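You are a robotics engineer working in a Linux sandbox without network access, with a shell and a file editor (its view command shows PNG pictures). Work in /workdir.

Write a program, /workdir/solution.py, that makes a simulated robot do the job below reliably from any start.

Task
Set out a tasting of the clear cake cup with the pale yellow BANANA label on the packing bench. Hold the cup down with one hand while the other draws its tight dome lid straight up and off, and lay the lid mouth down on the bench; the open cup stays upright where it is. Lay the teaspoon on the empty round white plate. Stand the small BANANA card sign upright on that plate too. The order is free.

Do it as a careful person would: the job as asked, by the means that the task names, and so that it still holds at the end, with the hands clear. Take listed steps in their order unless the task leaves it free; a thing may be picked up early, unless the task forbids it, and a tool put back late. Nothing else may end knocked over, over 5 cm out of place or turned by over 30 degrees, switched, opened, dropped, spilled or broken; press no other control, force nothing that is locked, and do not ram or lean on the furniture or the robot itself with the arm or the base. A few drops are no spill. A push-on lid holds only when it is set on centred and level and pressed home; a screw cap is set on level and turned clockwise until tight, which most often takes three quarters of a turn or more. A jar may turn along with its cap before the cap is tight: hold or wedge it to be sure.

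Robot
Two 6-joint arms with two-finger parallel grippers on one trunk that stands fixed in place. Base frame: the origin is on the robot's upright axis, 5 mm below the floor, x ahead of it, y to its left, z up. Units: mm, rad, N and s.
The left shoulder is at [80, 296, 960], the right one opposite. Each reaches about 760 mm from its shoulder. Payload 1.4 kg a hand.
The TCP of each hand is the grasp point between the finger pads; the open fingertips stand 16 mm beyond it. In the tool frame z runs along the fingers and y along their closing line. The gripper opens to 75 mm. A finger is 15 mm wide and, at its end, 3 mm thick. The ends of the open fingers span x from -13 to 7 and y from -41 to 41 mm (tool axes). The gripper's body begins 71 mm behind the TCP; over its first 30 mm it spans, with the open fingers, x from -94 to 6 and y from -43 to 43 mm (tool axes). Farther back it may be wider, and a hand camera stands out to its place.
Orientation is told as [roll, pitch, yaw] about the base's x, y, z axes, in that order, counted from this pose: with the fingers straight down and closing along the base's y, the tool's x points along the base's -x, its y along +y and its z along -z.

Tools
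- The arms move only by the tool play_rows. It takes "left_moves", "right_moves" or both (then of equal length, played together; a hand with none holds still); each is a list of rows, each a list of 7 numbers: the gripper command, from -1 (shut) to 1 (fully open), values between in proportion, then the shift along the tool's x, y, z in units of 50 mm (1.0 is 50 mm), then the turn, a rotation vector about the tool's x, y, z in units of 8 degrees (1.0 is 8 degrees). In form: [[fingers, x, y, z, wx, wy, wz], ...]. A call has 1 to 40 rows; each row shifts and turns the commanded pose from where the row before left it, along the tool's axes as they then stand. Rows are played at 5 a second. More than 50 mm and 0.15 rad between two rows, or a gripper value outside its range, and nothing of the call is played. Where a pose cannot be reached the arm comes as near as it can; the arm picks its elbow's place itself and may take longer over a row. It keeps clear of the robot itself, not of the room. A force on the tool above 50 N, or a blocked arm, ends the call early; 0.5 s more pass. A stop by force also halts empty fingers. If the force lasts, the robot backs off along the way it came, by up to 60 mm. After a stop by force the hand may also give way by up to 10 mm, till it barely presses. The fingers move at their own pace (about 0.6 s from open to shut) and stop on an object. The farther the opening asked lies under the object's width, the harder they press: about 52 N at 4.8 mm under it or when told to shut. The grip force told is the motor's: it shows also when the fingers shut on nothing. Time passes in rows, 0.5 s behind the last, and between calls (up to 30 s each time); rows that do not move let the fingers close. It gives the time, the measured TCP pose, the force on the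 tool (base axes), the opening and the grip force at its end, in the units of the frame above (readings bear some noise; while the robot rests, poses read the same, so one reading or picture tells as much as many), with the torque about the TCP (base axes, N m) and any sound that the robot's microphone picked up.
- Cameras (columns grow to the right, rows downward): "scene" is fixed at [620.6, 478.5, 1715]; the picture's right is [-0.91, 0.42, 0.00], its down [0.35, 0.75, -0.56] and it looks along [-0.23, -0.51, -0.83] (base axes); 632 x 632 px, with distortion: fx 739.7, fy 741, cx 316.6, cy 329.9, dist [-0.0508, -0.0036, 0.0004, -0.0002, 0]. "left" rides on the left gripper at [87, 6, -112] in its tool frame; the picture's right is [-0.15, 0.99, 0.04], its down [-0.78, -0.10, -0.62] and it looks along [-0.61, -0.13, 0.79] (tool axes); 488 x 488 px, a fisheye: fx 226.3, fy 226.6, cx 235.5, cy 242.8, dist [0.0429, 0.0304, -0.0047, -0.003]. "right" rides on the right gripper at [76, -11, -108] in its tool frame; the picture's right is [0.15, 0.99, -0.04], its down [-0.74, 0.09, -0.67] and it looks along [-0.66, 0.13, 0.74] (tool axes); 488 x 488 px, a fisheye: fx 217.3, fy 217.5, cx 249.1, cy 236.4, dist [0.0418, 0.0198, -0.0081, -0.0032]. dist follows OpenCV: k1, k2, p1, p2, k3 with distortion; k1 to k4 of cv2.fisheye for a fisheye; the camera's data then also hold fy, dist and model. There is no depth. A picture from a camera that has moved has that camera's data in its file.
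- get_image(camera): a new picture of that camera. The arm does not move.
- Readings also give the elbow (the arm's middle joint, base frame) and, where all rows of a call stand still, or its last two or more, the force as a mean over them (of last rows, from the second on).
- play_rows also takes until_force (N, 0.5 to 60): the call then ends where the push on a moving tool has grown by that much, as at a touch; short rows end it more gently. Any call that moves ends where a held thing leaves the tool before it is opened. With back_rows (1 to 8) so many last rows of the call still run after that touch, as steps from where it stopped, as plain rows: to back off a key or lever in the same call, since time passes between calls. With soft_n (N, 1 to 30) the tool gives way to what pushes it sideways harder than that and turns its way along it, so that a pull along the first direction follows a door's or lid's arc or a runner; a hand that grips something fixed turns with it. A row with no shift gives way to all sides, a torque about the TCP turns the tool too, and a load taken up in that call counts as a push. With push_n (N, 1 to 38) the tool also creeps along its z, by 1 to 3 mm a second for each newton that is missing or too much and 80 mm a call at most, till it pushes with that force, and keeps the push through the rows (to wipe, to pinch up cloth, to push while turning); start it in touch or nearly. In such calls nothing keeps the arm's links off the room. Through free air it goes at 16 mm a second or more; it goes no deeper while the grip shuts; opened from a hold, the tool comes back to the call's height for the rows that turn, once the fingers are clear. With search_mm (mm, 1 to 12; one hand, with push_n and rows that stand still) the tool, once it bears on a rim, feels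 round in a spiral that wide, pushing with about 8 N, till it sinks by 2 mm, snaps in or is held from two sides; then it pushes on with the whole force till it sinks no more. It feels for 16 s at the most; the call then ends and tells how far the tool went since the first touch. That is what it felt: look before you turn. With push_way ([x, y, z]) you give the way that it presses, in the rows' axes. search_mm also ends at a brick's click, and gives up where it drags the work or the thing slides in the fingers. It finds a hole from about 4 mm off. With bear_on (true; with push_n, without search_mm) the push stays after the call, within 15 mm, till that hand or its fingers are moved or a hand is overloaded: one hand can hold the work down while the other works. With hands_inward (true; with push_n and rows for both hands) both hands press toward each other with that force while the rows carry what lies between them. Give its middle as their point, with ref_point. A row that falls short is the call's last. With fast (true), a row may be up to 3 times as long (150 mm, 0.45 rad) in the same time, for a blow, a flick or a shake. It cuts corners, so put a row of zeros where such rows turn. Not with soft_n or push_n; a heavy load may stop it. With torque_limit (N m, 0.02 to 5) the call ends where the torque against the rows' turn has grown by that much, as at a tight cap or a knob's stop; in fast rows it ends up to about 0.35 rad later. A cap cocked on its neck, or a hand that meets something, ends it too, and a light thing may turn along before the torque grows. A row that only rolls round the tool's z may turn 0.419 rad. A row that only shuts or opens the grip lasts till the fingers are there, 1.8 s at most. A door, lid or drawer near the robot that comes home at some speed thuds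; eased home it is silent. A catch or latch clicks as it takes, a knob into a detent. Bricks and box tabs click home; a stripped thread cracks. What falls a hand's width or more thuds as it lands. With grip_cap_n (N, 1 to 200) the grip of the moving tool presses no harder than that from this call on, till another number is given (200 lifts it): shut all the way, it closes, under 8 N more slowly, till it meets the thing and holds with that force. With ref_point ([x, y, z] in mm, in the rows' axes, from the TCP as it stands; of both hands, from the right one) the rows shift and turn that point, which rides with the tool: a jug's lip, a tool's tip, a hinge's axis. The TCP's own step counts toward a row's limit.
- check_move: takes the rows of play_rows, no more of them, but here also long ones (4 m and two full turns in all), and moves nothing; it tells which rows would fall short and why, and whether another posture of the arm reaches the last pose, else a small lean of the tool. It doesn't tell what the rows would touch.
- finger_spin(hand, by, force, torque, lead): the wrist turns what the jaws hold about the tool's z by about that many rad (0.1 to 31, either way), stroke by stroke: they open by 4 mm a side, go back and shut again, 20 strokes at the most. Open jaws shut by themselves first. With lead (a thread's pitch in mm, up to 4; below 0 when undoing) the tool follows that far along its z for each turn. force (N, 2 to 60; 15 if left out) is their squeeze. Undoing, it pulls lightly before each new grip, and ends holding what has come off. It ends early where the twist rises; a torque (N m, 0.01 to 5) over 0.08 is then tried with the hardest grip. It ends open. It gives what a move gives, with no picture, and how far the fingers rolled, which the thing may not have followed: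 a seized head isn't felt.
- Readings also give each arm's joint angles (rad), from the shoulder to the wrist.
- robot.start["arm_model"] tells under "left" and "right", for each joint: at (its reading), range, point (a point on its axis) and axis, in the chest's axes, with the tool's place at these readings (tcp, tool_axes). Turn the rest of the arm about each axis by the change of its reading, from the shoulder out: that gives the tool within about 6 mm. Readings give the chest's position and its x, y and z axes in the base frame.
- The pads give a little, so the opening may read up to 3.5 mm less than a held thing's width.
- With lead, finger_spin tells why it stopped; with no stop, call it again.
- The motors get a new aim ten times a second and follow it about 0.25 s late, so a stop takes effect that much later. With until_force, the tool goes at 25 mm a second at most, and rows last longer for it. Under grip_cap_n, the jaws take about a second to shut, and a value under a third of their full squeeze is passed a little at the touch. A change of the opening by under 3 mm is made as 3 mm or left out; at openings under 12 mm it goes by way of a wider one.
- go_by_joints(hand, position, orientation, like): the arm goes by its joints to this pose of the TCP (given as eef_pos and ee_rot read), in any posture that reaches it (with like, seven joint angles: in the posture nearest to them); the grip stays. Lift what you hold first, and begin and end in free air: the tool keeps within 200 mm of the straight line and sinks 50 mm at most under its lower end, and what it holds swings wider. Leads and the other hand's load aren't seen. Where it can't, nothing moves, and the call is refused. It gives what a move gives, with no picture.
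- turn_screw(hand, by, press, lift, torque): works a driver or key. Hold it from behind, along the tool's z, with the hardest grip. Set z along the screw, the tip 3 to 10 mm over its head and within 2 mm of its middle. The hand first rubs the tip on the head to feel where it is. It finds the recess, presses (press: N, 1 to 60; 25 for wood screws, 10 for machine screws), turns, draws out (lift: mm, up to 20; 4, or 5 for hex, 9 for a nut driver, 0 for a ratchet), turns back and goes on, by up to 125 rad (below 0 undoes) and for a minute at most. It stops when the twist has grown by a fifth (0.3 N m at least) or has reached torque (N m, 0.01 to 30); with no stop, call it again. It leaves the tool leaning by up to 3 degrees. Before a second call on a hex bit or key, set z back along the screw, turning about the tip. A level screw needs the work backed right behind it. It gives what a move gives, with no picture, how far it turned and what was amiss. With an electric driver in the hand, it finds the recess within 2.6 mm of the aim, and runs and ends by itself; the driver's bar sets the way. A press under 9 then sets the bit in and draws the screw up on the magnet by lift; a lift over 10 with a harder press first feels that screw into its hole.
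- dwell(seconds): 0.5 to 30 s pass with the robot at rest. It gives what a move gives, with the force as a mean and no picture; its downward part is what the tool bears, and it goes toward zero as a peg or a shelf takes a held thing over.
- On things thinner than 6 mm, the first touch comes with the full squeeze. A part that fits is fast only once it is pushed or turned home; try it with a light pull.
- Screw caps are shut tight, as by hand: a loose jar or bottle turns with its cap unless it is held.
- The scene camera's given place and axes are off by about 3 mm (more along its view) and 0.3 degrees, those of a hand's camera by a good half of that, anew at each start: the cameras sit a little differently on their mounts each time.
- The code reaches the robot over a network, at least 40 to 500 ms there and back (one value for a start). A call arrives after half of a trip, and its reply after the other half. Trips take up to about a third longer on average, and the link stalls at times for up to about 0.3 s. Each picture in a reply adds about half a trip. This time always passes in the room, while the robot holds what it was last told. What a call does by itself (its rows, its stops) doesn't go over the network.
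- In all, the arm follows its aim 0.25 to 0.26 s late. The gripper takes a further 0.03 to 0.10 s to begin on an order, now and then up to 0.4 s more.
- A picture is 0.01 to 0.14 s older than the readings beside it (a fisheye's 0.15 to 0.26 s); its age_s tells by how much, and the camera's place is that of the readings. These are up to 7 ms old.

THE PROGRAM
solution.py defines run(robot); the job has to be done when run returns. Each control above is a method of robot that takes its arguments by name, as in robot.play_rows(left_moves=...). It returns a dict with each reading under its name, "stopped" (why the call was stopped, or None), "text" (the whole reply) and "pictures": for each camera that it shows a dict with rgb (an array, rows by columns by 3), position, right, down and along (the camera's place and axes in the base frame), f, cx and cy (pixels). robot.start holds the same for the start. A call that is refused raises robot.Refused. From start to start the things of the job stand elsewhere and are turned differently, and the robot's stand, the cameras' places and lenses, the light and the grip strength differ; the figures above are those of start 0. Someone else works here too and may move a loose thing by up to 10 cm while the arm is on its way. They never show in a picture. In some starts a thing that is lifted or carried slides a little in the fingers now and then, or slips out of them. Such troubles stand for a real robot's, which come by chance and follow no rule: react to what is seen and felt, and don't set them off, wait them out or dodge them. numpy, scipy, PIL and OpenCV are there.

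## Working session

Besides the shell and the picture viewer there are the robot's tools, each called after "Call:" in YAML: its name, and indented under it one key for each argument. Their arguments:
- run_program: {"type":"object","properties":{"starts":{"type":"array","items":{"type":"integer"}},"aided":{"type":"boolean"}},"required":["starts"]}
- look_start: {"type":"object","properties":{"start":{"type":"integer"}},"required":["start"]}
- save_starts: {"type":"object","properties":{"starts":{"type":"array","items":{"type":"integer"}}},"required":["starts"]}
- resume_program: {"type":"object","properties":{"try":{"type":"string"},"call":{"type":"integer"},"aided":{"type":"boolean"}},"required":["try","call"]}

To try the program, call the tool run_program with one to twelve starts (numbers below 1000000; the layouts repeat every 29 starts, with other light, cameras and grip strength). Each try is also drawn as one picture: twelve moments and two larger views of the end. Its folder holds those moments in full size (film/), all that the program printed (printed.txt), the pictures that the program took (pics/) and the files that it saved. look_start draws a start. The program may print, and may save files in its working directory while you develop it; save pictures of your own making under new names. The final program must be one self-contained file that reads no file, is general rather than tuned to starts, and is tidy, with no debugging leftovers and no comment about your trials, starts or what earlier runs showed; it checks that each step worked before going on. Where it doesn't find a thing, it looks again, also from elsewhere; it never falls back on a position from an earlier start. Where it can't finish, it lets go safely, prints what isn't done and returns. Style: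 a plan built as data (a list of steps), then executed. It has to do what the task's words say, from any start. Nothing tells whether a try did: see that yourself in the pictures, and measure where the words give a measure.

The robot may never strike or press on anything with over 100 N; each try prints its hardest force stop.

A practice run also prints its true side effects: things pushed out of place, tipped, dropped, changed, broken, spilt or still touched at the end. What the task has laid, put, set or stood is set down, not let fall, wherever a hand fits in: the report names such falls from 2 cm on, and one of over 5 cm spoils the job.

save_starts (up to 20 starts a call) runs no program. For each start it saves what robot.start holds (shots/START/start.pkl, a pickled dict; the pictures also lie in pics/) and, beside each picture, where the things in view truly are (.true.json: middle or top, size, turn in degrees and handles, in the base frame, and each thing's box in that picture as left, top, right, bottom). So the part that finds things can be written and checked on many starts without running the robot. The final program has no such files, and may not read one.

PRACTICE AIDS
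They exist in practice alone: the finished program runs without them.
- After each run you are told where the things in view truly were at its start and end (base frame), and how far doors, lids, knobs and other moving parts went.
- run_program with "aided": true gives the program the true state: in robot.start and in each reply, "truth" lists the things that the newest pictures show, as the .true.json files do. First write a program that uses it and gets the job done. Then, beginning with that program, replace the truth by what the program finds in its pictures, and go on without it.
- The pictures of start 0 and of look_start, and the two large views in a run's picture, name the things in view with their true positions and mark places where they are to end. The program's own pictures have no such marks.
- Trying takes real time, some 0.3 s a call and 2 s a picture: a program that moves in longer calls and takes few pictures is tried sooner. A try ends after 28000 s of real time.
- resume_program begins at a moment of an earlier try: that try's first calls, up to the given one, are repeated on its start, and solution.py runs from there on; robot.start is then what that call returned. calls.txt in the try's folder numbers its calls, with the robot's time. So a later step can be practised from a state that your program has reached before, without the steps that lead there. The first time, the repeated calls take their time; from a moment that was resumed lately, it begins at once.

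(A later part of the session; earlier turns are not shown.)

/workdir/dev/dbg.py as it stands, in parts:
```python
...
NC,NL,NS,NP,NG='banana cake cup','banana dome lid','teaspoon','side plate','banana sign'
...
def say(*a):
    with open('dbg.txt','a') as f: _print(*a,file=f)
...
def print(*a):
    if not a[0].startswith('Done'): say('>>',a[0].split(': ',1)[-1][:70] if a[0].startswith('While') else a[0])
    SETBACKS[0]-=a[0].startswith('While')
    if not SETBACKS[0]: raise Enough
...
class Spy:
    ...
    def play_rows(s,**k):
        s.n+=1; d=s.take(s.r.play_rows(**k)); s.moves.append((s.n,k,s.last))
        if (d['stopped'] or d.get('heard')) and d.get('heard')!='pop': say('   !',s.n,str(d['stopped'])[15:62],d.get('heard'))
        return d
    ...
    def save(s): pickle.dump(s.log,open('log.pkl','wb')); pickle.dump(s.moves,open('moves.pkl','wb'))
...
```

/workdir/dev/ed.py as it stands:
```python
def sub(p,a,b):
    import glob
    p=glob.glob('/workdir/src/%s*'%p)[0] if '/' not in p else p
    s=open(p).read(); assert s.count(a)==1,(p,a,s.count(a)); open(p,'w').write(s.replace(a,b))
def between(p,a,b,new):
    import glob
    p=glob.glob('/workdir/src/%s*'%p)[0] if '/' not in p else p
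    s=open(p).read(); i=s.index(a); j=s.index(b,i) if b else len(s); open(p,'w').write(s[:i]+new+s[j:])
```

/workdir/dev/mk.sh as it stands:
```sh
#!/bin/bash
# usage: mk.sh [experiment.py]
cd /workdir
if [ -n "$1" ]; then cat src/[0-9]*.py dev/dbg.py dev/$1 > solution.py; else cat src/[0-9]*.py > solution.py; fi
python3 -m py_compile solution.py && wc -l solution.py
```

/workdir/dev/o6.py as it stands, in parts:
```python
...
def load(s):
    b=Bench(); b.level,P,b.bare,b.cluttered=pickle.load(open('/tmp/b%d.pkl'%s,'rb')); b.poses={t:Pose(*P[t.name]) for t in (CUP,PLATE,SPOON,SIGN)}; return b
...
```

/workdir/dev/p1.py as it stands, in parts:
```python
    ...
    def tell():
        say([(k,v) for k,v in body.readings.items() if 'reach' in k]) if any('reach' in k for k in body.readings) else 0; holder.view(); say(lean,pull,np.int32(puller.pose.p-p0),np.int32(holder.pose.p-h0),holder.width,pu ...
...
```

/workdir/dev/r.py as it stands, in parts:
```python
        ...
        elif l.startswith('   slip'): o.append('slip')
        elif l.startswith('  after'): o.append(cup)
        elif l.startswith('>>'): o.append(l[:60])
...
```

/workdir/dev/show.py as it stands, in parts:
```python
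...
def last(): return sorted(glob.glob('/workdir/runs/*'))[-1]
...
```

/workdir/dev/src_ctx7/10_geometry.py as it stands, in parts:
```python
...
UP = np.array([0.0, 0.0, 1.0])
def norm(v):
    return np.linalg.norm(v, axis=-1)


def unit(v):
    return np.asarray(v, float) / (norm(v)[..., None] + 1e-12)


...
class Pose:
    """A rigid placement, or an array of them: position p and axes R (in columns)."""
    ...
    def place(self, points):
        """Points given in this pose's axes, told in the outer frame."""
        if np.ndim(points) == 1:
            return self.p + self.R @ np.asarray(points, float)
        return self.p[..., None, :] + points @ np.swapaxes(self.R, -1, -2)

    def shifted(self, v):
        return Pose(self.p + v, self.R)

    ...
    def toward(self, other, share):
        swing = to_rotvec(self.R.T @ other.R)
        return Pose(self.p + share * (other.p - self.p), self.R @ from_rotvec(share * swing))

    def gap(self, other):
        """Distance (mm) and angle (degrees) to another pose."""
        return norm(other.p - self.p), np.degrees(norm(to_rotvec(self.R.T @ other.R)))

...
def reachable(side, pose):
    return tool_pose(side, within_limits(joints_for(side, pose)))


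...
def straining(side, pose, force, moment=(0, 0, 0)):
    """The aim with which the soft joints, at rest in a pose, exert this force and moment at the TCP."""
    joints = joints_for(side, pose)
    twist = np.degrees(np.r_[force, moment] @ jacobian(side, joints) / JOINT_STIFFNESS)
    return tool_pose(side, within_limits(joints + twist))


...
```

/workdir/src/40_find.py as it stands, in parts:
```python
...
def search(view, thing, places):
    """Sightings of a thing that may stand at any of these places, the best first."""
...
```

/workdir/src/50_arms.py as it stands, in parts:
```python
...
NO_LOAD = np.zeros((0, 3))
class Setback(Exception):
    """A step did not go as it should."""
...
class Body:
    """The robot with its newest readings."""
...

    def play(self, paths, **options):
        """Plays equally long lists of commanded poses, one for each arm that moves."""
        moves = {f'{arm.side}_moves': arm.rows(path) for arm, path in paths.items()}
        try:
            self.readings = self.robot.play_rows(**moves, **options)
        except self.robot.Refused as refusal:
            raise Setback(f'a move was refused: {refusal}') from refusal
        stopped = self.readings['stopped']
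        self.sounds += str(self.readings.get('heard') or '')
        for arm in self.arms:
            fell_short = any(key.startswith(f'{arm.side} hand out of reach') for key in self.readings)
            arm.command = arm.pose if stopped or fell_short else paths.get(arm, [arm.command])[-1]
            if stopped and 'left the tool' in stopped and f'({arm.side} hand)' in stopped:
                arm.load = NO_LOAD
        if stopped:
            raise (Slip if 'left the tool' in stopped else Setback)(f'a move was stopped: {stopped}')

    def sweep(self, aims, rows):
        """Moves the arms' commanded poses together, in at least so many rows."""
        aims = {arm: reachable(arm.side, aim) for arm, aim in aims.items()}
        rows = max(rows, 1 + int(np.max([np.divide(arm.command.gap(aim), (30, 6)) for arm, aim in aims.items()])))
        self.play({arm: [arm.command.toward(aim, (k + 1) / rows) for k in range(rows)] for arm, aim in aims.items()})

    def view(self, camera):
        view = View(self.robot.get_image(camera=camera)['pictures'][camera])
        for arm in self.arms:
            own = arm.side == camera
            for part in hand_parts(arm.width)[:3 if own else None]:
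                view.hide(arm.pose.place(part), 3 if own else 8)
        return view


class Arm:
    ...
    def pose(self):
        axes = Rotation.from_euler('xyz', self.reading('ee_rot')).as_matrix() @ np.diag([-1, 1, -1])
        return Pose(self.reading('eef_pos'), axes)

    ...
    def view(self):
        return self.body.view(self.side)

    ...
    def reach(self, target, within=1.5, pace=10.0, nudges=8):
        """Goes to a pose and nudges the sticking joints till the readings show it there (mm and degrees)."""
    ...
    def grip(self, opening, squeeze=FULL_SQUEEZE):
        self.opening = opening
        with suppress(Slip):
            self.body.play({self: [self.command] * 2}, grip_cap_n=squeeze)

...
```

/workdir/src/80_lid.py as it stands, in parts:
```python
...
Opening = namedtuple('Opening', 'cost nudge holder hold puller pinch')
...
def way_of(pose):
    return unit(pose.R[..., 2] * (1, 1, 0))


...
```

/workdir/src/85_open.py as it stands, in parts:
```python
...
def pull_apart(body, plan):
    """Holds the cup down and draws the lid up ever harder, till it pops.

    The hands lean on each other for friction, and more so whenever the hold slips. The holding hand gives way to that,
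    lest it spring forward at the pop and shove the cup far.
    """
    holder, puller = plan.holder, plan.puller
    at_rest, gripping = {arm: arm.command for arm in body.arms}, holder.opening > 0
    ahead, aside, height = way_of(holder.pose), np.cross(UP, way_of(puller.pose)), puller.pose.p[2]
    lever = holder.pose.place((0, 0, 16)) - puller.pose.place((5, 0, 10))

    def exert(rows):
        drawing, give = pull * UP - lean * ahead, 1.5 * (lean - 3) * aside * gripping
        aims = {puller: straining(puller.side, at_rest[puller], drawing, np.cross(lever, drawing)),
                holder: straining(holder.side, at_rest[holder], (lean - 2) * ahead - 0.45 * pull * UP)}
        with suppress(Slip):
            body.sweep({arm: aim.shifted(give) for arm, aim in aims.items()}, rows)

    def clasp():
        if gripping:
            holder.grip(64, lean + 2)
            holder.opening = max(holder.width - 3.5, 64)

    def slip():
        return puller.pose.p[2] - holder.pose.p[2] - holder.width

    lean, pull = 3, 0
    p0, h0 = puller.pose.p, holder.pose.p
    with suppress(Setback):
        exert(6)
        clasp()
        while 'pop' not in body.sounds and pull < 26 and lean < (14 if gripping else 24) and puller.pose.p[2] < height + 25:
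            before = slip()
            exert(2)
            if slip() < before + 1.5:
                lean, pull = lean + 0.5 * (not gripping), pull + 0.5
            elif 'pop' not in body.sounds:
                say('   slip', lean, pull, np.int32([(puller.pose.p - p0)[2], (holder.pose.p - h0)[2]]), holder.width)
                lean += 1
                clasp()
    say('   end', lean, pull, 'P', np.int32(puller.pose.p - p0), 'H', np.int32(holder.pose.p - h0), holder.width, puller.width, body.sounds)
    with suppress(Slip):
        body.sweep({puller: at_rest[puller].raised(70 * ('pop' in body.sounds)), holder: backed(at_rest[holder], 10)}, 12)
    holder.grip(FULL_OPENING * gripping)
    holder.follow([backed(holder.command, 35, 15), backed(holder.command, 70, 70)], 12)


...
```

```bash
cd /workdir && cat src/60_bench.py src/65_survey.py; sed -n 100,195p src/10_geometry.py
```

```text
# ---------------------------------------------------------------- what is known of the bench

MAP_CORNER, MAP_SHAPE, CELL = np.array([200.0, -750.0]), (110, 225), 6.0
USUAL_LEVEL, CLUTTER_HEIGHT = 900.0, 110.0


def map_cells(points):
    cells = np.clip(((points[..., :2] - MAP_CORNER) / CELL).round(), 0, np.array(MAP_SHAPE) - 1).astype(np.int32)
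    return cells[..., 0], cells[..., 1]


def footprint(points):
    hull = cv2.convexHull(np.stack(map_cells(points)[::-1], -1))
    return cv2.fillConvexPoly(np.zeros(MAP_SHAPE, np.float32), hull, 1)


class Bench:
    """The height of the top, the poses of the things of the job, and maps of what is bare and what is cluttered."""

    def __init__(self):
        self.level = USUAL_LEVEL
        self.poses = {}
        self.certain = set()
        self.lid_is_off = False
        self.cup_home = None
        self.bare = np.zeros(MAP_SHAPE, np.float32)
        self.cluttered = np.zeros(MAP_SHAPE, np.float32)

    @property
    def places(self):
        x, y = np.indices(MAP_SHAPE) * CELL + MAP_CORNER[:, None, None]
        return vector(x, y, self.level)

    def places_in_reach(self):
        places = self.places
        nearest = np.min([norm(places - shoulder) for shoulder in SHOULDER.values()], 0)
        return places[(nearest < 720) & (places[..., 0] > 280)]

    def over_plate(self, points):
        return norm((points - self.poses[PLATE].p)[..., :2]) < PLATE_RADIUS

    def skyline(self, margin, ignored=()):
        """A function that tells the height of whatever stands within `margin` of points, over the top."""
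        heights = CLUTTER_HEIGHT * self.cluttered
        for thing, pose in self.poses.items():
            if thing not in ignored:
                solid = pose.place(thing.solid)
                heights = np.maximum(heights, footprint(solid) * (solid[:, 2].max() - self.level))
        heights = cv2.dilate(heights, disc(margin / CELL))
        return lambda points: heights[map_cells(points)]

    def high_road(self, points):
        return self.level + CLUTTER_HEIGHT

    def low_road(self, points):
        return self.level + 40 + self.skyline(25)(points)

    def crowding(self, points, ignored=()):
        """A cost for each set of points that grows as they come near other things."""
        cost = 0
        for margin, weight in ((0, 80), (12, 40), (24, 15), (36, 5)):
            heights = self.skyline(margin, ignored)(points)
            depth = np.where(heights > 0, self.level + heights + margin / 2 - points[..., 2], 0)
            cost = cost + weight * ramp(depth.max(-1), 0, 10)
        return cost


# ---------------------------------------------------------------- surveying the bench

SURE, LIKELY, CHANCE = 0.3, 0.15, 0.08
# For the left and the right hand: where they wait out of the scene camera's way, and from where they look.
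PARKED = {'left': Pose((380, 330, 1130), pointing(-20, 57)), 'right': Pose((380, -330, 1130), pointing(20, 57))}
LOOKOUTS = [(Pose((465, 170, 1075), pointing(-15, 64)), Pose((445, -270, 1075), pointing(15, 64))),
            (Pose((520, 290, 1090), pointing(-35, 68)), Pose((500, -170, 1090), pointing(-15, 68))),
            (Pose((430, 90, 1060), pointing(10, 60)), Pose((480, -400, 1060), pointing(45, 64)))]


def look_around(body, bench, lookouts):
    for arm in body.arms:
        arm.opening = FULL_OPENING
        arm.travel(PARKED[arm.side], bench.high_road)
    views = [body.view('scene')]
    for arm, pose in zip(body.arms, lookouts):
        arm.travel(pose, bench.high_road)
        views.append(arm.view())
        arm.travel(PARKED[arm.side], bench.high_road)
    return views


def line_up(views, bench):
    """Finds the plate, and at first the top's height; turns the hands' views so that they agree on them."""
    plates = {view: seen for view in views for seen in search(view, PLATE, bench.places_in_reach())[:1]
              if seen.quality > PLATE.least_quality}
    if not plates:
        raise Setback('the plate is not to be seen')
    best = max(plates, key=lambda view: plates[view].quality - 0.25 * view.fisheye)
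    if PLATE not in bench.poses:
        bench.level = plates[best].pose.p[2]
    middle = best.grounded(plates[best].pose, bench.level).p
    bench.poses[PLATE] = upright(middle)
    for view, (pose, *_) in plates.items():
        eye = view.camera.p
        swing, _ = Rotation.align_vectors([unit(middle - eye), UP], [unit(pose.p - eye), pose.R[:, 2] if view.fisheye else UP])
        view.camera = Pose(middle + swing.apply(eye - pose.p), swing.as_matrix() @ view.camera.R)


def stage(view, bench, on_plate):
    """A view confined to the top or to the plate, with the known things on it masked, and the places there."""
    places = bench.places_in_reach()
    places = places[bench.over_plate(places) == on_plate]
    view = view.without(pose.place(thing.solid) for thing, pose in bench.poses.items() if not (on_plate and thing is PLATE))
    places = places[view.shows(places)]
    abreast = np.abs(places[:, 0] - bench.poses[PLATE].p[0] + 15) < 40
    return confined(view, places[abreast | on_plate]), places


def chart(views, bench):
    """Maps the bare top, and as clutter whatever else lies behind its front edge, bar the things of the job."""
    known = sum(cv2.dilate(footprint(pose.place(thing.solid)), disc(5)) for thing, pose in bench.poses.items())
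    bare, seen, shaded = np.zeros((3, *MAP_SHAPE), bool)
    for view in views:
        in_sight = view.without(pose.place(thing.solid) for thing, pose in bench.poses.items()).shows(bench.places, 0)
        bare |= in_sight & (view.at(stage(view, bench, False)[0].bare, bench.places) > 0)
        seen |= in_sight
        shaded |= view.shows(bench.places, 0) & ~in_sight
    bench.bare = np.where(seen, bare, bench.bare)
    others = np.maximum.accumulate(bench.bare) * (bench.bare + known + (shaded & ~seen) == 0)
    bench.cluttered = cv2.morphologyEx(others, cv2.MORPH_OPEN, disc(4))


def resting_level(bench, thing, places):
    if thing is not LID:
        return bench.level + PLATE_FLOOR * bench.over_plate(places)
    on_cup = norm((places - bench.poses.get(OPEN_CUP, Pose()).p)[..., :2]) < 45
    return bench.level - LID_MOUTH * ~on_cup


def confirm(views, bench, thing, pose):
    """The sum of what all views bear out of a thing at about this pose, and its pose in the best of them."""
    sightings = [Sighting(pose, 0.0, None)]
    for view in views:
        if view.shows(pose.place(thing.solid.mean(0)), 0):
            seen = examine(view, thing, pose, 7)
            sightings.append(Sighting(view.grounded(seen.pose, resting_level(bench, thing, pose.p)),
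                                      max(seen.quality - CHANCE, 0), None))
    best = max(sightings, key=lambda seen: seen.quality)
    return best._replace(quality=sum(seen.quality for seen in sightings), parts=[round(s.quality, 2) for s in sightings[1:]])


def lead(sightings):
    """The best sighting's pose, and how far it is ahead of those that disagree with it."""
    best = max(sightings, key=lambda seen: seen.quality, default=Sighting(None, 0, None))
    if best.quality < LIKELY:
        return None, 0
    rivals = [seen.quality for seen in sightings if max(seen.pose.gap(best.pose)) > 25]
    return best.pose, best.quality - 0.8 * max(rivals, default=0)


def sightings(views, bench, thing):
    """Where a thing shows: where it was last, or else anywhere on the top or the plate in the three newest views."""
    last = bench.poses.pop(thing, None)
    stages = {on_plate: [stage(view, bench, on_plate) for view in views] for on_plate in (False, True)}

    def both_ways(pose):
        staged = [view for view, _ in stages[bench.over_plate(pose.p)]]
        return [confirm(staged, bench, thing, pose @ upright((0, 0, 0), yaw)) for yaw in (0, 180)[:1 + (thing is SIGN)]]

    found = both_ways(last) if last else []
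    found[:1] = [seen._replace(quality=1.3 * seen.quality + 0.05) for seen in found[:1]]
    if lead(found)[1] < SURE:
        for view, places in stages[False][:3] + stages[True][:3]:
            places[:, 2] = resting_level(bench, thing, places)
            for seen in search(view, thing, places)[:3]:
                pose = view.grounded(seen.pose, resting_level(bench, thing, seen.pose.p))
                if seen.quality > CHANCE and all(max(pose.gap(other.pose)) > 6 for other in found):
                    found += both_ways(pose)
    return found


def locate(views, bench, thing):
    pose, certainty = lead(sightings(views, bench, thing))
    say('    ', thing.name, round(certainty, 2)) if certainty < SURE + 0.1 else 0
    if pose:
        bench.poses[thing] = turned_to_label(views, thing, pose) if thing in (CUP, LID) else pose
    if certainty >= SURE:
        bench.certain.add(thing)


def survey(body, bench, wanted):
    """Brings what is known of the bench up to date, from further lookouts till one of the wanted things shows well."""
    views, bench.certain = [], set()
    for lookouts in LOOKOUTS:
        with suppress(Setback):
            newest = look_around(body, bench, lookouts)
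            line_up(newest, bench)
            views = newest + [view for view in views if view.fisheye]
            for thing in (*((OPEN_CUP, LID) if bench.lid_is_off else (CUP,)), SPOON, SIGN):
                if thing not in bench.certain:
                    locate(views, bench, thing)
            chart(views, bench)
        if bench.certain & wanted:
            return
    def tilt(self):
        return np.degrees(np.arccos(np.clip(self.R[..., 2, 2], -1, 1)))


def upright(p, yaw=0.0):
    return Pose(p, turn('z', yaw))


# ---------------------------------------------------------------- the arms' kinematics

SHOULDER = {'left': np.array([60.0, 300.0, 960.0]), 'right': np.array([60.0, -300.0, 960.0])}
SHOULDER_OUT, UPPER_ARM, FOREARM, WRIST_LINK = 20.0, 264.0, 252.2, 73.9
FOREARM_KINK = 13.76
WRIST_TO_TCP = np.array([44.0, 0.0, 166.3])
LEVEL_AHEAD = np.array([[0.0, 0.0, 1.0], [0.0, 1.0, 0.0], [-1.0, 0.0, 0.0]])
# Joints, in degrees and alike for both arms: swing, shoulder, elbow bend, wrist pitch, yaw, roll.
JOINT_MIN = np.array([-120.0, -60.0, 8.0, -87.0, -86.0, -117.0])
JOINT_MAX = np.array([120.0, 117.0, 155.0, 87.0, 86.0, 117.0])
JOINT_STIFFNESS = np.array([80.0, 80.0, 80.0, 12.0, 12.0, 12.0]) * 1e3  # N mm / rad


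def pointing(toward, down, roll=0.0):
    """Tool axes with the fingers toward an azimuth and below level; roll 0 has the camera underneath."""
    return turn('z', toward) @ turn('y', down) @ turn('x', roll) @ LEVEL_AHEAD


def tool_pose(side, joints):
    swing, shoulder, bend, pitch, yaw, roll = np.moveaxis(np.asarray(joints, float), -1, 0)
    slopes = shoulder - 90, shoulder - 90 + bend, shoulder - 90 + bend + FOREARM_KINK + pitch
    links = list(zip((UPPER_ARM, FOREARM, WRIST_LINK), np.radians(slopes)))
    out = SHOULDER_OUT + sum(length * np.cos(a) for length, a in links)
    drop = sum(length * np.sin(a) for length, a in links)
    axes = turn('y', slopes[2]) @ turn('z', yaw) @ turn('x', roll) @ LEVEL_AHEAD
    return upright(SHOULDER[side], swing) @ Pose(vector(out, 0, -drop), axes) @ Pose(WRIST_TO_TCP)


def joints_for(side, pose):
    """Joint angles for tool poses; beyond the arm's length the elbow's bend comes out negative."""
    wrist = pose.p - pose.R @ WRIST_TO_TCP - SHOULDER[side]
    swing = azimuth(wrist)
    m = turn('z', -swing) @ pose.R @ LEVEL_AHEAD.T
    slope = np.arctan2(-m[..., 2, 0], m[..., 0, 0])
    yaw = np.arcsin(np.clip(m[..., 1, 0], -1, 1))
    roll = np.arctan2(-m[..., 1, 2], m[..., 1, 1])
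    out = norm(wrist[..., :2]) - SHOULDER_OUT - WRIST_LINK * np.cos(slope)
    rise = wrist[..., 2] + WRIST_LINK * np.sin(slope)
    span = np.hypot(out, rise)
    bend = np.arccos(np.clip((span ** 2 - UPPER_ARM ** 2 - FOREARM ** 2) / (2 * UPPER_ARM * FOREARM), -1, 1))
    upper = -np.arctan2(rise, out) - np.arctan2(FOREARM * np.sin(bend), UPPER_ARM + FOREARM * np.cos(bend))
    upper, bend, slope, yaw, roll = np.degrees([upper, bend, slope, yaw, roll])
    beyond = np.maximum(span - UPPER_ARM - FOREARM, 0)
    return np.stack([swing, upper + 90, bend - beyond, slope - upper - bend - FOREARM_KINK, yaw, roll], -1)


def slack(side, pose):
    """Degrees to spare at the tightest joint; negative where the pose is out of reach."""
    joints = joints_for(side, pose)
    return np.minimum(joints - JOINT_MIN, JOINT_MAX - joints).min(-1)


def within_limits(joints):
    straight = max(JOINT_MIN[2] - max(joints[2], 0), 0)
    return np.clip(joints - straight * np.array([0, 0.5, 0, 0.5, 0, 0]), JOINT_MIN, JOINT_MAX)


def reachable(side, pose):
    return tool_pose(side, within_limits(joints_for(side, pose)))


def jacobian(side, joints):
    """The TCP's shift (mm) and turn (rad) for a radian of each joint, in columns."""
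    here, nudged = tool_pose(side, joints), tool_pose(side, joints + np.degrees(1e-4) * np.eye(6))
    return np.c_[nudged.p - here.p, to_rotvec(nudged.R @ here.R.T)].T / 1e-4


def straining(side, pose, force, moment=(0, 0, 0)):
    """The aim with which the soft joints, at rest in a pose, exert this force and moment at the TCP."""
    joints = joints_for(side, pose)
    twist = np.degrees(np.r_[force, moment] @ jacobian(side, joints) / JOINT_STIFFNESS)
    return tool_pose(side, within_limits(joints + twist))


def hand_parts(opening):
    """Points on the two fingers, the gripper's body, the wrist and the camera, in tool axes."""
    sections = (16, -13, 3), (-2, -25, 11), (-20, -42, 19), (-38, -85, 27), (-55, -88, 28)
    finger = np.array([(x, opening / 2 + y, z) for z, back, thickness in sections
                       for x in np.linspace(back, 7, 2 + (7 - back) // 25) for y in (0, thickness)])
    body = vector(*combinations((-94, -44, 6), (-43, 0, 43), (-71, -101)))
    around, back = combinations(np.arange(0, 360, 45), (-135, -175))
    wrist = vector(-44, 0, back) + 33 * heading(around)
    camera = vector(*combinations((70, 98), (-20, 20), (-126, -102)))
    return [finger, finger * (1, -1, 1), body, wrist, camera]


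def hand_points(opening):
    return np.concatenate(hand_parts(opening))
```

```bash
cd /workdir && ls runs | tail -5; cat runs/048*/dbg.txt | cut -c1-420; cat dev/ed.py
```

```text
046_start115
046_start116
046_start117
047_start106
048_start106
3 0 [-4  4  0] [0 0 0] 74.9 54.5 cup [600 213 932] y-102 t0 
3 2 [-5  3  1] [-1  0 -1] 74.9 54.4 cup [598 212 933] y-102 t0 
3 3 [-5  3  2] [-1  0 -1] 75.0 54.4 cup [598 212 933] y-102 t0 
4.5 4 [-6  4  3] [-2 -1 -2] 75.0 54.4 cup [597 212 933] y-102 t1 
6.0 5 [-8  5  4] [-3  0 -3] 75.0 54.4 cup [596 213 933] y-102 t1 
7.5 6 [-10   8   6] [-4  0 -5] 75.0 54.3 cup [594 215 933] y-102 t1 
9.0 7 [-11  11   9] [-5  2 -4] 75.0 54.3 cup [594 217 936] y-102 t1 
10.5 8 [-13  13   9] [-6  2 -4] 75.0 54.3 cup [592 218 937] y-102 t1 
[('right hand out of reach, approached as far as the arm can', 'row 1 (row 1: the arm would meet the other arm; short by 3.0 mm and 0.0 rad)')]
12.0 9 [-13  14  11] [-6  2 -5] 75.0 54.3 cup [592 218 937] y-101 t2 
   ! 19 5 (right hand): the held thing left the tool; t None
13.5 10 [-81  58  89] [-2  0  0] 74.8 45.5 cup [619 175 932] y-80 t0 
lid [619 175 979] y-80 t0
def sub(p,a,b):
    import glob
    p=glob.glob('/workdir/src/%s*'%p)[0] if '/' not in p else p
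    s=open(p).read(); assert s.count(a)==1,(p,a,s.count(a)); open(p,'w').write(s.replace(a,b))
def between(p,a,b,new):
    import glob
    p=glob.glob('/workdir/src/%s*'%p)[0] if '/' not in p else p
    s=open(p).read(); i=s.index(a); j=s.index(b,i) if b else len(s); open(p,'w').write(s[:i]+new+s[j:])
```

```bash
cd /workdir && cat > /tmp/g.py <<'E'
import pickle,glob
n=0
for f in sorted(glob.glob('runs/0[34]*/moves.pkl')):
    try: M=pickle.load(open(f,'rb'))
    except Exception as e: continue
    for i,k,r in M:
        for kk,v in r.items():
            if 'reach' in kk:
                n+=1
                if n<25: print(f[5:18],i,len(k.get('left_moves',k.get('right_moves'))),kk[:5],v[:230])
print(n)
E
python3 /tmp/g.py; cat src/00_head.py
```

```text
"""Set out a tasting: spoon onto the plate, lid off the banana cake cup, sign onto the plate."""
from collections import namedtuple
from contextlib import suppress
from copy import copy
from dataclasses import dataclass
from functools import partial
from typing import Callable

import cv2
import numpy as np
from scipy.spatial.transform import RotationTraceback (most recent call last):
  File "/tmp/g.py", line 6, in <module>
    for i,k,r in M:
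        ^^^^^
ValueError: not enough values to unpack (expected 3, got 2)
```

```bash
cd /workdir && sed -i 's/    for i,k,r in M:/    for m in M:\n        i,k,r=m if len(m)==3 else (0,)+tuple(m)/' /tmp/g.py && python3 /tmp/g.py | tail -16
```

```text
040_start3/mo 371 8 left  row 4 (row 4: joint 4 at its end (1 is at the shoulder); short by 9.0 mm and 0.0 rad)
040_start6/mo 37 8 right row 7 (row 7: the arm can't take that pose from this posture; short by 10.0 mm and 0.0 rad)
040_start6/mo 94 8 right row 7 (row 7: the arm can't take that pose from this posture; short by 4.0 mm and 0.0 rad)
040_start6/mo 166 8 right row 6 (row 6: joint 4 at its end (1 is at the shoulder); short by 10.0 mm and 0.0 rad)
040_start6/mo 168 15 right row 2 (row 2: joint 4 at its end (1 is at the shoulder); short by 21.0 mm and 0.035 rad)
040_start6/mo 170 6 left  row 6 (row 6: the arm would meet the other arm; short by 11.0 mm and 0.0 rad)
040_start6/mo 175 3 right row 3 (row 3: joint 4 at its end (1 is at the shoulder); short by 36.0 mm and 0.052 rad)
040_start6/mo 187 2 right row 1 (row 1: the arm can't take that pose from this posture; short by 0.0 mm and 0.07 rad)
041_start23/m 69 8 left  row 4 (row 4: the arm can't take that pose from this posture; short by 10.0 mm and 0.0 rad)
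042_start3/mo 62 7 left  row 7 (row 7: joint 4 at its end (1 is at the shoulder); short by 9.0 mm and 0.0 rad)
044_start7/mo 1 4 left  row 1 (row 1: joint 4 at its end (1 is at the shoulder); short by 32.0 mm and 0.0 rad)
044_start7/mo 2 4 right row 1 (row 1: joint 4 at its end (1 is at the shoulder); short by 32.0 mm and 0.0 rad)
045_start102/ 37 8 left  row 7 (row 7: the arm can't take that pose from this posture; short by 10.0 mm and 0.0 rad)
045_start102/ 179 8 left  row 4 (row 4: joint 4 at its end (1 is at the shoulder); short by 12.0 mm and 0.017 rad)
045_start102/ 313 8 right row 6 (row 6: joint 4 at its end (1 is at the shoulder); short by 7.0 mm and 0.0 rad)
38
```

```bash
cd /workdir && cat > /tmp/g.py <<'E'
import pickle,glob,numpy as np
np.set_printoptions(precision=1,suppress=True)
for f,n in [('045_start102',179),('045_start102',37),('041_start23',69),('040_start6',168),('044_start7',1)]:
    M=pickle.load(open(f'runs/{f}/moves.pkl','rb'))
    j=[m[0] for m in M].index(n); i,k,r=M[j]
    side='left' if 'left_moves' in k else 'right'
    rows=np.array(k[side+'_moves'])
    if j: print(f,n,np.linalg.norm(rows[:,1:4],axis=1)*50, np.linalg.norm(np.subtract(r[side+'_eef_pos'],M[j-1][2][side+'_eef_pos'])), r['time']-M[j-1][2]['time'], M[j-1][2][side+'_eef_pos'],r[side+'_eef_pos'],r[side+'_joint angles'])
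print(r['text'][:400])
E
python3 /tmp/g.py | tail -16
```

```text
045_start102 179 [9.4 9.4 9.4 9.4 9.4 9.4 9.4 9.4] 25.29209362626982 1.599999999999966 [495.2, 351.9, 1040.0] [490.9, 359.3, 1063.8] [-0.485, 0.592, 0.0, 1.038, 1.531, 0.784, 1.489]
045_start102 37 [9.4 9.4 9.4 9.4 9.4 9.4 9.4 9.4] 57.20961457657278 2.1000000000000085 [608.2, 183.6, 981.6] [588.0, 178.7, 1034.9] [0.311, 0.941, 0.0, 0.291, 1.33, 1.96, 0.445]
041_start23 69 [9.4 9.4 9.4 9.4 9.4 9.4 9.4 9.4] 34.303498363869494 1.2999999999999972 [506.8, -34.2, 951.7] [499.6, -30.2, 985.0] [0.67, 1.033, 0.0, 0.284, 1.311, 1.728, 0.279]
040_start6 168 [33.2 31.  34.5 33.7 34.5 34.  34.5 34.5 34.5 34.5 34.5 34.5 34.5 34.5
 34.4] 29.62431433805675 1.0 [463.0, 54.2, 932.7] [463.0, 55.4, 962.3] [0.733, 1.07, 0.0, 0.274, 1.452, 1.384, -1.005]
time: 0.9
left_eef_pos: [305.5, 302.2, 1033.5]
left_ee_rot: [0.005, -0.002, 0.0]
left_wrist_force: [0.1, 1.0, 0.0]
left_wrist_torque: [-0.02, -0.03, -0.01]
left_width: 75.0
left_grip_force: 0.1
left_joint angles: [-0.005, 0.082, 0.0, 1.525, 1.531, 1.576, -0.005]
left_elbow: [101.9, 300.2, 1223.1]
left hand out of reach, approached as far as the arm can: row 1 (row 1: joint 4 at its end (1 is at th
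```

```bash
cd /workdir && cat > /tmp/e.py <<'E'
exec(open('/workdir/dev/ed.py').read())
sub('00',"from collections","import re\nfrom collections")
between('50','    def play(self, paths','    def view(self, camera)','''    def play(self, paths, **options):
        """Plays equally long lists of commanded poses, one for each arm that moves. Tells whether all were reached."""
        moves = {f'{arm.side}_moves': arm.rows(path) for arm, path in paths.items()}
        try:
            self.readings = self.robot.play_rows(**moves, **options)
        except self.robot.Refused as refusal:
            raise Setback(f'a move was refused: {refusal}') from refusal
        stopped, text = self.readings['stopped'], self.readings['text']
        self.sounds += str(self.readings.get('heard') or '')
        last_row = re.search(r'hand out of reach.*?row (\\d+)', text)
        for arm in self.arms:
            *_, before, last = [arm.command] * 2 + paths.get(arm, [])[:last_row and int(last_row[1])]
            short = re.search(arm.side + r' hand out of reach.*?short by ([\\d.]+) mm', text)
            lacking = min(float(short[1]) / (norm(last.p - before.p) + 0.1), 1) if short else 0
            arm.command = arm.pose if stopped else last.toward(before, lacking)
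            if stopped and 'left the tool' in stopped and f'({arm.side} hand)' in stopped:
                arm.load = NO_LOAD
        if stopped:
            raise (Slip if 'left the tool' in stopped else Setback)(f'a move was stopped: {stopped}')
        return not last_row

    def sweep(self, aims, rows):
        """Moves the arms' commanded poses together, in at least so many rows. Tells whether they got there."""
        aims = {arm: reachable(arm.side, aim) for arm, aim in aims.items()}
        rows = max(rows, 1 + int(np.max([np.divide(arm.command.gap(aim), (30, 6)) for arm, aim in aims.items()])))
        shares = np.arange(1, rows + 1) / rows
        return self.play({arm: [arm.command.toward(aim, share) for share in shares] for arm, aim in aims.items()})

''')
between('85','    holder, puller = plan.holder, plan.puller\n    at_rest','    say(\'   end\'','''    holder, puller = plan.holder, plan.puller
    at_rest, gripping = {arm: arm.command for arm in body.arms}, holder.opening > 0
    along, height = way_of(puller.pose), puller.pose.p[2]
    across = unit(np.cross(along, np.cross(way_of(holder.pose), along)))
    lever = holder.pose.place((0, 0, 16)) - puller.pose.place((5, 0, 10))

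    def exert(rows):
        drawing = pull * (UP - 0.2 * gripping * along) - lean * across
        aims = {puller: straining(puller.side, at_rest[puller], drawing, np.cross(lever, drawing)),
                holder: straining(holder.side, at_rest[holder], 0.55 * pull * UP - 2 * across - drawing)}
        give = 1.5 * (3 - lean) * gripping * across
        with suppress(Slip):
            return body.sweep({arm: aim.shifted(give) for arm, aim in aims.items()}, rows)
        return True

    def clasp():
        if gripping:
            holder.grip(64, lean + 2)
            holder.opening = max(holder.width - 3.5, 64)

    def slip():
        return puller.pose.p[2] - holder.pose.p[2] - holder.width

    lean, pull = 3, 0
    p0, h0 = puller.pose.p, holder.pose.p
    with suppress(Setback):
        exert(6)
        clasp()
        while 'pop' not in body.sounds and pull < 26 and lean < (16 if gripping else 24) and puller.pose.p[2] < height + 25:
            before = slip()
            if not exert(2):
                say('   cramped', lean, pull)
                lean, pull = lean - 0.5, pull + 0.25
            elif slip() < before + 1.5:
                lean, pull = lean + 0.5 * (not gripping), pull + 0.5
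            elif 'pop' not in body.sounds:
                say('   slip', lean, pull, np.int32([(puller.pose.p - p0)[2], (holder.pose.p - h0)[2]]), holder.width)
                lean += 1
                clasp()
''')
E
python3 /tmp/e.py; sed -n 60,99p src/10_geometry.py; cat > dev/p2.py <<'E'

def run(robot):
    spy=Spy(robot); body=Body(spy); holder,puller=body.left,body.right; puller.opening=46.5; holder.opening=75
    pull_apart(body,Opening(0,Pose(),holder,None,puller,None)); puller.view()
    say(spy.tell(NL),puller.width); spy.save()
E
bash dev/mk.sh p2.py
```

```text
    def __init__(self, p=(0, 0, 0), R=np.eye(3)):
        shape = np.broadcast_shapes(np.shape(p)[:-1], np.shape(R)[:-2])
        self.p = np.broadcast_to(p, shape + (3,)).astype(float)
        self.R = np.broadcast_to(R, shape + (3, 3)).astype(float)

    def __matmul__(self, other):
        return Pose(self.p + (self.R @ other.p[..., None])[..., 0], self.R @ other.R)

    def __getitem__(self, index):
        return Pose(self.p[index], self.R[index])

    def inverse(self):
        back = np.swapaxes(self.R, -1, -2)
        return Pose(-(back @ self.p[..., None])[..., 0], back)

    def place(self, points):
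        """Points given in this pose's axes, told in the outer frame."""
        if np.ndim(points) == 1:
            return self.p + self.R @ np.asarray(points, float)
        return self.p[..., None, :] + points @ np.swapaxes(self.R, -1, -2)

    def shifted(self, v):
        return Pose(self.p + v, self.R)

    def raised(self, mm):
        return self.shifted(UP * mm)

    def toward(self, other, share):
        swing = to_rotvec(self.R.T @ other.R)
        return Pose(self.p + share * (other.p - self.p), self.R @ from_rotvec(share * swing))

    def gap(self, other):
        """Distance (mm) and angle (degrees) to another pose."""
        return norm(other.p - self.p), np.degrees(norm(to_rotvec(self.R.T @ other.R)))

    @property
    def yaw(self):
        return azimuth(self.R[..., 0])

    @property
1637 solution.py
```

Call:
resume_program:
  try: "046_start106"
  call: 115
  aided: true

```text
start 106: the program ran to its end; ended at 279 s after 41 calls; force stops 0; side effects: cup banana/cap is still touched; picture: runs/049_start106/film.png
truly, at the start (base frame, mm): banana cake cup middle [605.0, 212.0, 932.0], turned -89.0 degrees; teaspoon middle [467.0, 59.0, 911.0], turned 66.0 degrees; side plate middle [562.0, -91.0, 914.0], turned 86.0 degrees; banana sign middle [478.0, -302.0, 930.0], turned -152.0 degrees; small banana cake middle [605.0, 212.0, 939.0], turned -61.0 degrees; banana dome lid middle [605.0, 212.0, 979.0], turned -89.0 degrees; right bench cupboard door middle [397.0, -420.0, 515.0], turned to 0.0 degrees (shut 0.0, open 108.0); bud pot middle [721.0, -356.0, 930.0], turned 84.0 degrees; spare silk sunflower middle [724.0, -355.0, 955.0], turned 84.0 degrees; left bench cupboard door middle [455.0, 143.0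, 515.0], turned to 0.0 degrees (shut 0.0, open 108.0); cream jug middle [727.0, -205.0, 954.0], turned -174.0 degrees
truly, at the end (base frame, mm): banana cake cup middle [594.0, 208.0, 935.0], turned -101.0 degrees; teaspoon middle [561.0, -121.0, 919.0], turned 3.0 degrees; side plate middle [562.0, -91.0, 914.0], turned 86.0 degrees; banana sign middle [478.0, -302.0, 930.0], turned -152.0 degrees; banana dome lid middle [595.0, 210.0, 982.0], turned -101.0 degrees; small banana cake middle [594.0, 209.0, 942.0], turned -72.0 degrees; glass of glaze middle [718.0, 10.0, 947.0], turned 46.0 degrees; microwave door middle [864.0, 224.0, 1045.0], turned to 0.0 degrees (shut 0.0, open 100.0); microwave timer dial middle [813.0, -2.0, 1002.0], turned to 0.0 degrees (shut 0.0, open 300.0); microwave power dial middle [813.0, -2.0, 1099.0], turned to 180.0 degrees (shut 0.0, open 180.0); microwave turntable middle [1028.0, 199.0, 953.0], turned to 0.0 degrees (shut 0.0, open 90.0); cream jug middle [727.0, -205.0, 954.0], turned -174.0 degrees
truly, parts that move: right bench cupboard door turns from 0 (shut) to 108 (open) degrees: 0 at the start, 0 to 0 on the way, 0 at the end; left bench cupboard door turns from 0 (shut) to 108 (open) degrees: 0 at the start, 0 to 0 on the way, 0 at the end; microwave door turns from 0 (shut) to 100 (open) degrees: 0 at the start, 0 to 0 on the way, 0 at the end; microwave timer dial turns from 0 (shut) to 300 (open) degrees: 0 at the start, 0 to 0 on the way, 0 at the end; microwave power dial turns from 0 (shut) to 180 (open) degrees: 180 at the start, 180 to 180 on the way, 180 at the end; microwave turntable turns from 0 (shut) to 90 (open) degrees: 0 at the start, 0 to 0 on the way, 0 at the end
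```

```bash
cd /workdir && cat $(ls -d runs/* | tail -1)/dbg.txt | cut -c1-220
```

```text
  pull 0 cup [600 213 932] y-102 t0
   slip 3.0 5.5 [ 6 -3] 63.0
   slip 4.0 7.0 [ 9 -5] 63.1
   slip 5.0 7.5 [13 -5] 63.1
   slip 6.0 7.5 [16 -6] 63.1
   slip 7.0 7.5 [19 -6] 63.3
   slip 8.0 7.5 [20 -7] 63.4
   slip 9.0 9.0 [23 -9] 63.4
   slip 10.0 9.0 [27 -9] 63.5
   end 11.0 9.0 P [-11  13  27] H [-6  5 -9] 63.5 54.2 
  after cup [594 208 935] y-101 t4
lid [595 210 982] y-101 t4 54.2
```

```bash
cd /workdir && cat > /tmp/e.py <<'E'
exec(open('/workdir/dev/ed.py').read())
between('85','    lean, pull = 3, 0','    say(\'   end\'','''    lean, pull, slips = 3, 0, 0
    p0, h0 = puller.pose.p, holder.pose.p
    with suppress(Setback):
        exert(6)
        clasp()
        while 'pop' not in body.sounds and pull < 26 and lean < 24 and puller.pose.p[2] < height + 32:
            before = slip()
            if not exert(2):
                say('   cramped', lean, pull)
                lean, pull = lean - 0.5, pull + 0.25
            elif slip() < before + 1.5:
                lean, pull = lean + (min(slips, 3) / 3 if gripping else 0.5), pull + 0.5
            elif 'pop' not in body.sounds:
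                say('   slip', lean, pull, np.int32([(puller.pose.p - p0)[2], (holder.pose.p - h0)[2]]), holder.width)
                lean, slips = lean + 1.5, slips + 1
                clasp()
''')
E
python3 /tmp/e.py; bash dev/mk.sh p2.py
```

```text
1637 solution.py
```

Call:
resume_program:
  try: "046_start106"
  call: 115
  aided: true

```text
start 106: the program ran to its end; ended at 269 s after 36 calls; force stops 0; side effects: cup banana/cap is still touched; picture: runs/050_start106/film.png
truly, at the start (base frame, mm): banana cake cup middle [605.0, 212.0, 932.0], turned -89.0 degrees; teaspoon middle [467.0, 59.0, 911.0], turned 66.0 degrees; side plate middle [562.0, -91.0, 914.0], turned 86.0 degrees; banana sign middle [478.0, -302.0, 930.0], turned -152.0 degrees; small banana cake middle [605.0, 212.0, 939.0], turned -61.0 degrees; banana dome lid middle [605.0, 212.0, 979.0], turned -89.0 degrees; right bench cupboard door middle [397.0, -420.0, 515.0], turned to 0.0 degrees (shut 0.0, open 108.0); bud pot middle [721.0, -356.0, 930.0], turned 84.0 degrees; spare silk sunflower middle [724.0, -355.0, 955.0], turned 84.0 degrees; left bench cupboard door middle [455.0, 143.0, 515.0], turned to 0.0 degrees (shut 0.0, open 108.0); cream jug middle [727.0, -205.0, 954.0], turned -174.0 degrees
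truly, at the end (base frame, mm): banana cake cup middle [598.0, 220.0, 934.0], turned -100.0 degrees; teaspoon middle [561.0, -121.0, 919.0], turned 3.0 degrees; side plate middle [562.0, -91.0, 914.0], turned 86.0 degrees; banana sign middle [478.0, -302.0, 930.0], turned -152.0 degrees; banana dome lid middle [597.0, 219.0, 980.0], turned -100.0 degrees; small banana cake middle [598.0, 220.0, 940.0], turned -71.0 degrees; glass of glaze middle [718.0, 10.0, 947.0], turned 46.0 degrees; microwave door middle [864.0, 224.0, 1045.0], turned to 0.0 degrees (shut 0.0, open 100.0); microwave timer dial middle [813.0, -2.0, 1002.0], turned to 0.0 degrees (shut 0.0, open 300.0); microwave power dial middle [813.0, -2.0, 1099.0], turned to 180.0 degrees (shut 0.0, open 180.0); microwave turntable middle [1028.0, 199.0, 953.0], turned to 0.0 degrees (shut 0.0, open 90.0); cream jug middle [727.0, -205.0, 954.0], turned -174.0 degrees
truly, parts that move: right bench cupboard door turns from 0 (shut) to 108 (open) degrees: 0 at the start, 0 to 0 on the way, 0 at the end; left bench cupboard door turns from 0 (shut) to 108 (open) degrees: 0 at the start, 0 to 0 on the way, 0 at the end; microwave door turns from 0 (shut) to 100 (open) degrees: 0 at the start, 0 to 0 on the way, 0 at the end; microwave timer dial turns from 0 (shut) to 300 (open) degrees: 0 at the start, 0 to 0 on the way, 0 at the end; microwave power dial turns from 0 (shut) to 180 (open) degrees: 180 at the start, 180 to 180 on the way, 180 at the end; microwave turntable turns from 0 (shut) to 90 (open) degrees: 0 at the start, 0 to 0 on the way, 0 at the end
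```

```bash
cd /workdir && cat $(ls -d runs/* | tail -1)/dbg.txt | cut -c1-220
```

```text
  pull 0 cup [600 213 932] y-102 t0
   slip 3 0 [ 0 -2] 62.9
   slip 7.499999999999997 4.5 [ 4 -4] 63.1
   cramped 12.333333333333327 7.0
   cramped 11.833333333333327 7.25
   cramped 11.333333333333327 7.5
   cramped 12.166666666666659 8.75
   cramped 11.666666666666659 9.0
   slip 11.166666666666659 9.25 [11 -5] 63.5
   cramped 12.666666666666659 9.25
   ! 31 2 (left hand): the arm was blocked (hand on som None
   end 12.166666666666659 9.5 P [-8  6  3] H [-11   8  -6] 62.7 54.1 
  after cup [598 220 934] y-100 t2
lid [597 219 980] y-100 t2 54.1
```

```bash
cd /workdir; ls runs | tail -2; sed -n 1,95p src/35_shapes.py
```

```text
049_start106
050_start106


# ---------------------------------------------------------------- the things' shapes, with their origins underneath

# The cup's x points to the label. The lid's shape is told in the cup's axes.
LID_MOUTH, CAKE_TOP, LID_TOP, LID_RADIUS = 57.0, 64.0, 93.0, 55.5
CUP_WALL = lathe((44.5, 0), (46.5, 2), (49.8, 56))
CUP_RIM = lathe((53, 55), (53, 56.5))
FLANGE = lathe((54, 54.8), (54, 58.8), (53, 59.8))
CAKE = lathe((37.6, 4), (39.8, 12), (40, 35), (37.5, 50), (30.6, 60), (22, 64))
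LABEL = vector((17, 27, 36, 43.5, 48, 50.7), -1.3, (94.8, 94.8, 88, 80, 71, 63))
MIRROR = np.array([1, -1, 1])

PLATE_RADIUS, PLATE_HEIGHT, PLATE_FLOOR = 100.0, 20.0, 9.0
PLATE_RIM = lathe((PLATE_RADIUS, PLATE_HEIGHT - 1))

# The spoon's x points to its bowl.
SPOON_BOWL = lathe((1, 9.5), (0.97, 7.5), (0.8, 3.5), (0.4, 0.5)) * (22.5, 14.2, 1) + (47, 0, 0)
SPOON_SIDE = vector((22, 10, -10, -40, -62, -70), (1.5, 1.5, 2.3, 3.4, 4, 2), (10.2, 12.5, 9.2, 3.5, 3, 3))
SPOON_HANDLE = np.r_[SPOON_SIDE * MIRROR, SPOON_SIDE[::-1]]
SPOON_OUTLINE = np.r_[SPOON_HANDLE, heading(np.arange(160, -161, -20)) * (22.5, 14.2, 0) + (47, 0, 9)]

# The sign's card runs along its x and leans back, toward its y, over the foot.
SIGN_LEAN = 15.5
SIGN_FRONT = -turn('x', -SIGN_LEAN)[:, 1]
SIGN_CARD = vector((-43.5, -43.5, 43.5, 43.5), (-13, 0, 0, -13), (3, 49, 49, 3))
SIGN_BAND = vector((-42, 42, 42, -42), (-3.5, -3.5, -0.8, -0.8), (36.5, 36.5, 46, 46))
SIGN_FOOT = vector((-43.5, -43.5, 43.5, 43.5), (-13, 14.5, 14.5, -13), 3)


def lid_edges(eye):
    return [Edge(*around(lathe((28, 92.4)), 4), 'blue', 'ridge', 0.04, 0.6),
            Edge(*silhouette(FLANGE, eye, 4), 'blue', 'step', 0.05, 1.0)]


def open_cup_edges(eye, rim=CUP_RIM):
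    return [Edge(*silhouette(rim, eye, 4), 'blue', 'step', 0.05, 1.0),
            Edge(*beside(rim, eye, *silhouette(CUP_WALL, eye, 4)), 'blue', 'step', 0.05, 1.0),
            Edge(*silhouette(CAKE, eye, 4), 'warm', 'step', 0.15, 0.6)]


def cup_edges(eye):
    return lid_edges(eye)[:1] + open_cup_edges(eye, FLANGE)


def plate_edges(eye):
    return [Edge(*silhouette(PLATE_RIM, eye, 5), 'light', 'step', 0.1, 1.0)]


def spoon_edges(eye):
    outline = np.concatenate([silhouette(SPOON_BOWL, eye, 2.2), beside(SPOON_BOWL, eye, *along(SPOON_HANDLE, 3.5))], 1)
    return [Edge(*outline, 'unlike', 'step', 0.25, 0.5), Edge(*outline, 'busy', 'step', 0.25, 0.6),
            Edge(*outline, 'light', 'border', 0.15, 0.4)]


def facing(eye):
    """The cosine between the card's front and the way to the eye."""
    return SIGN_FRONT @ unit(eye - SIGN_CARD.mean(0))


def sign_edges(eye):
    edges = [Edge(*along(SIGN_CARD[[0, 3]], 3), 'blue', 'border', 0.06, 0.7),
             Edge(*beside(SIGN_CARD, eye, *along(SIGN_FOOT, 3)), 'blue', 'border', 0.04, 0.7)]
    for a, b, weight in zip(SIGN_CARD, SIGN_CARD[1:], (0.7, 1.0, 0.7)):
        points, tangents = along(np.array([a, b]), 3)
        half = 1.9 * unit(np.cross(b - a, eye - a))
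        edges.append(Edge(np.r_[points + half, points - half], np.r_[-tangents, tangents], 'blue', 'step', 0.06, weight))
    if facing(eye) > 0.3:
        edges.append(Edge(*around(SIGN_BAND, 3), 'green', 'step', 0.2, 1.0))
    return edges


def surroundings(view, layer, pose):
    return np.median(view.at(view.layers[layer], pose.place(lathe((60, 0), (80, 0)))))


def stands_out(view, layer, pose, points, percentile=50):
    """How much more of a layer these points of a thing show than its surroundings."""
    return np.percentile(view.at(view.layers[layer], pose.place(points)), percentile) - surroundings(view, layer, pose)


def ramp(value, low, high):
    return np.clip((value - low) / (high - low), 0, 1)


def label_scores(view, pose, turns):
    """For each further turn of the lid: how much the label's place looks like a light, lemon strip."""
    middle, tangents = along(LABEL, 1.5)
    poses = pose @ upright((0, 0, 0), turns)
    sight = unit(poses.inverse().place(view.camera.p)[:, None] - middle)
    frontal = np.abs(np.sum(np.cross(tangents, (0, 1, 0)) * sight, -1)) + 0.1

    def strips(layer, *offsets):
        values = [sample(view.layers[layer], view.pixels(poses.place(middle + (0, y, 0)))) for y in offsets]
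        return np.array(values) - surroundings(view, layer, pose)
```

```bash
cd /workdir && cat > /tmp/g.py <<'E'
import pickle,cv2,numpy as np
L=pickle.load(open('runs/048_start106/log.pkl','rb'))
ims=[cv2.resize(L[i]['pic']['rgb'][60:400,70:410],None,fx=1.5,fy=1.5) for i in (0,7)]
import glob
f=sorted(glob.glob('runs/050_start106/film/*'))
print([x.split('/')[-1] for x in f])
cv2.imwrite('dev/z.png',np.hstack(ims)[...,::-1])
E
python3 /tmp/g.py
```

```text
['00_215s.png', '01_215s.png', '02_227s.png', '03_227s.png', '04_239s.png', '05_239s.png', '06_253s.png', '07_253s.png', '08_267s.png', '09_267s.png', '10_269s.png', '11_269s.png']
```

View /workdir/dev/z.png

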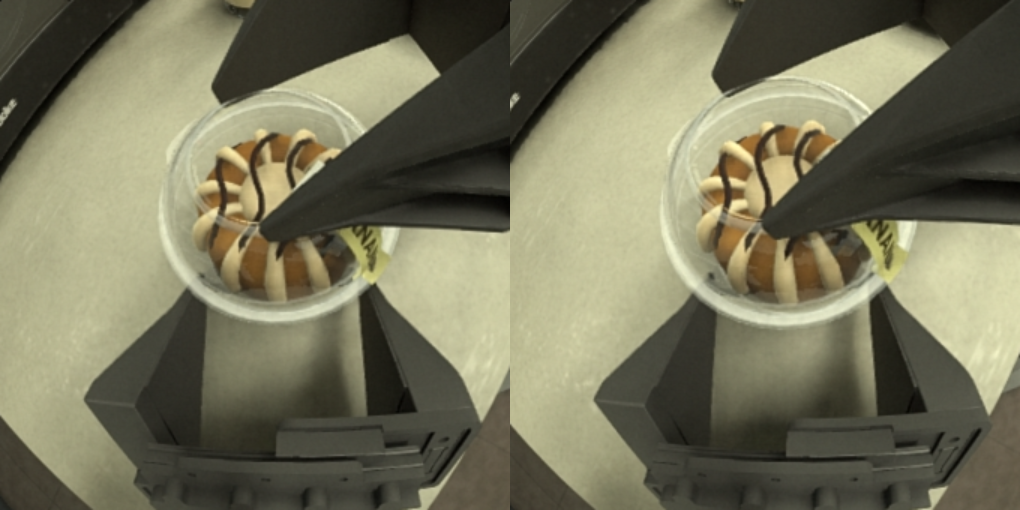

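```bash
cd /workdir && cat > /tmp/e.py <<'E'
exec(open('/workdir/dev/ed.py').read())
sub('85',"elif slip() < before + 1.5:","elif slip() < before + 1.5 or pull < 2:")
sub('85',"lean < 24 and","lean < (15 if gripping else 24) and")
sub('/workdir/dev/r.py',"        elif l.startswith('  after')","        elif l.startswith('   cramped'): o.append('cr')\n        elif l.startswith('  after')")
E
python3 /tmp/e.py; bash dev/mk.sh none.py
```

```text
1633 solution.py
```

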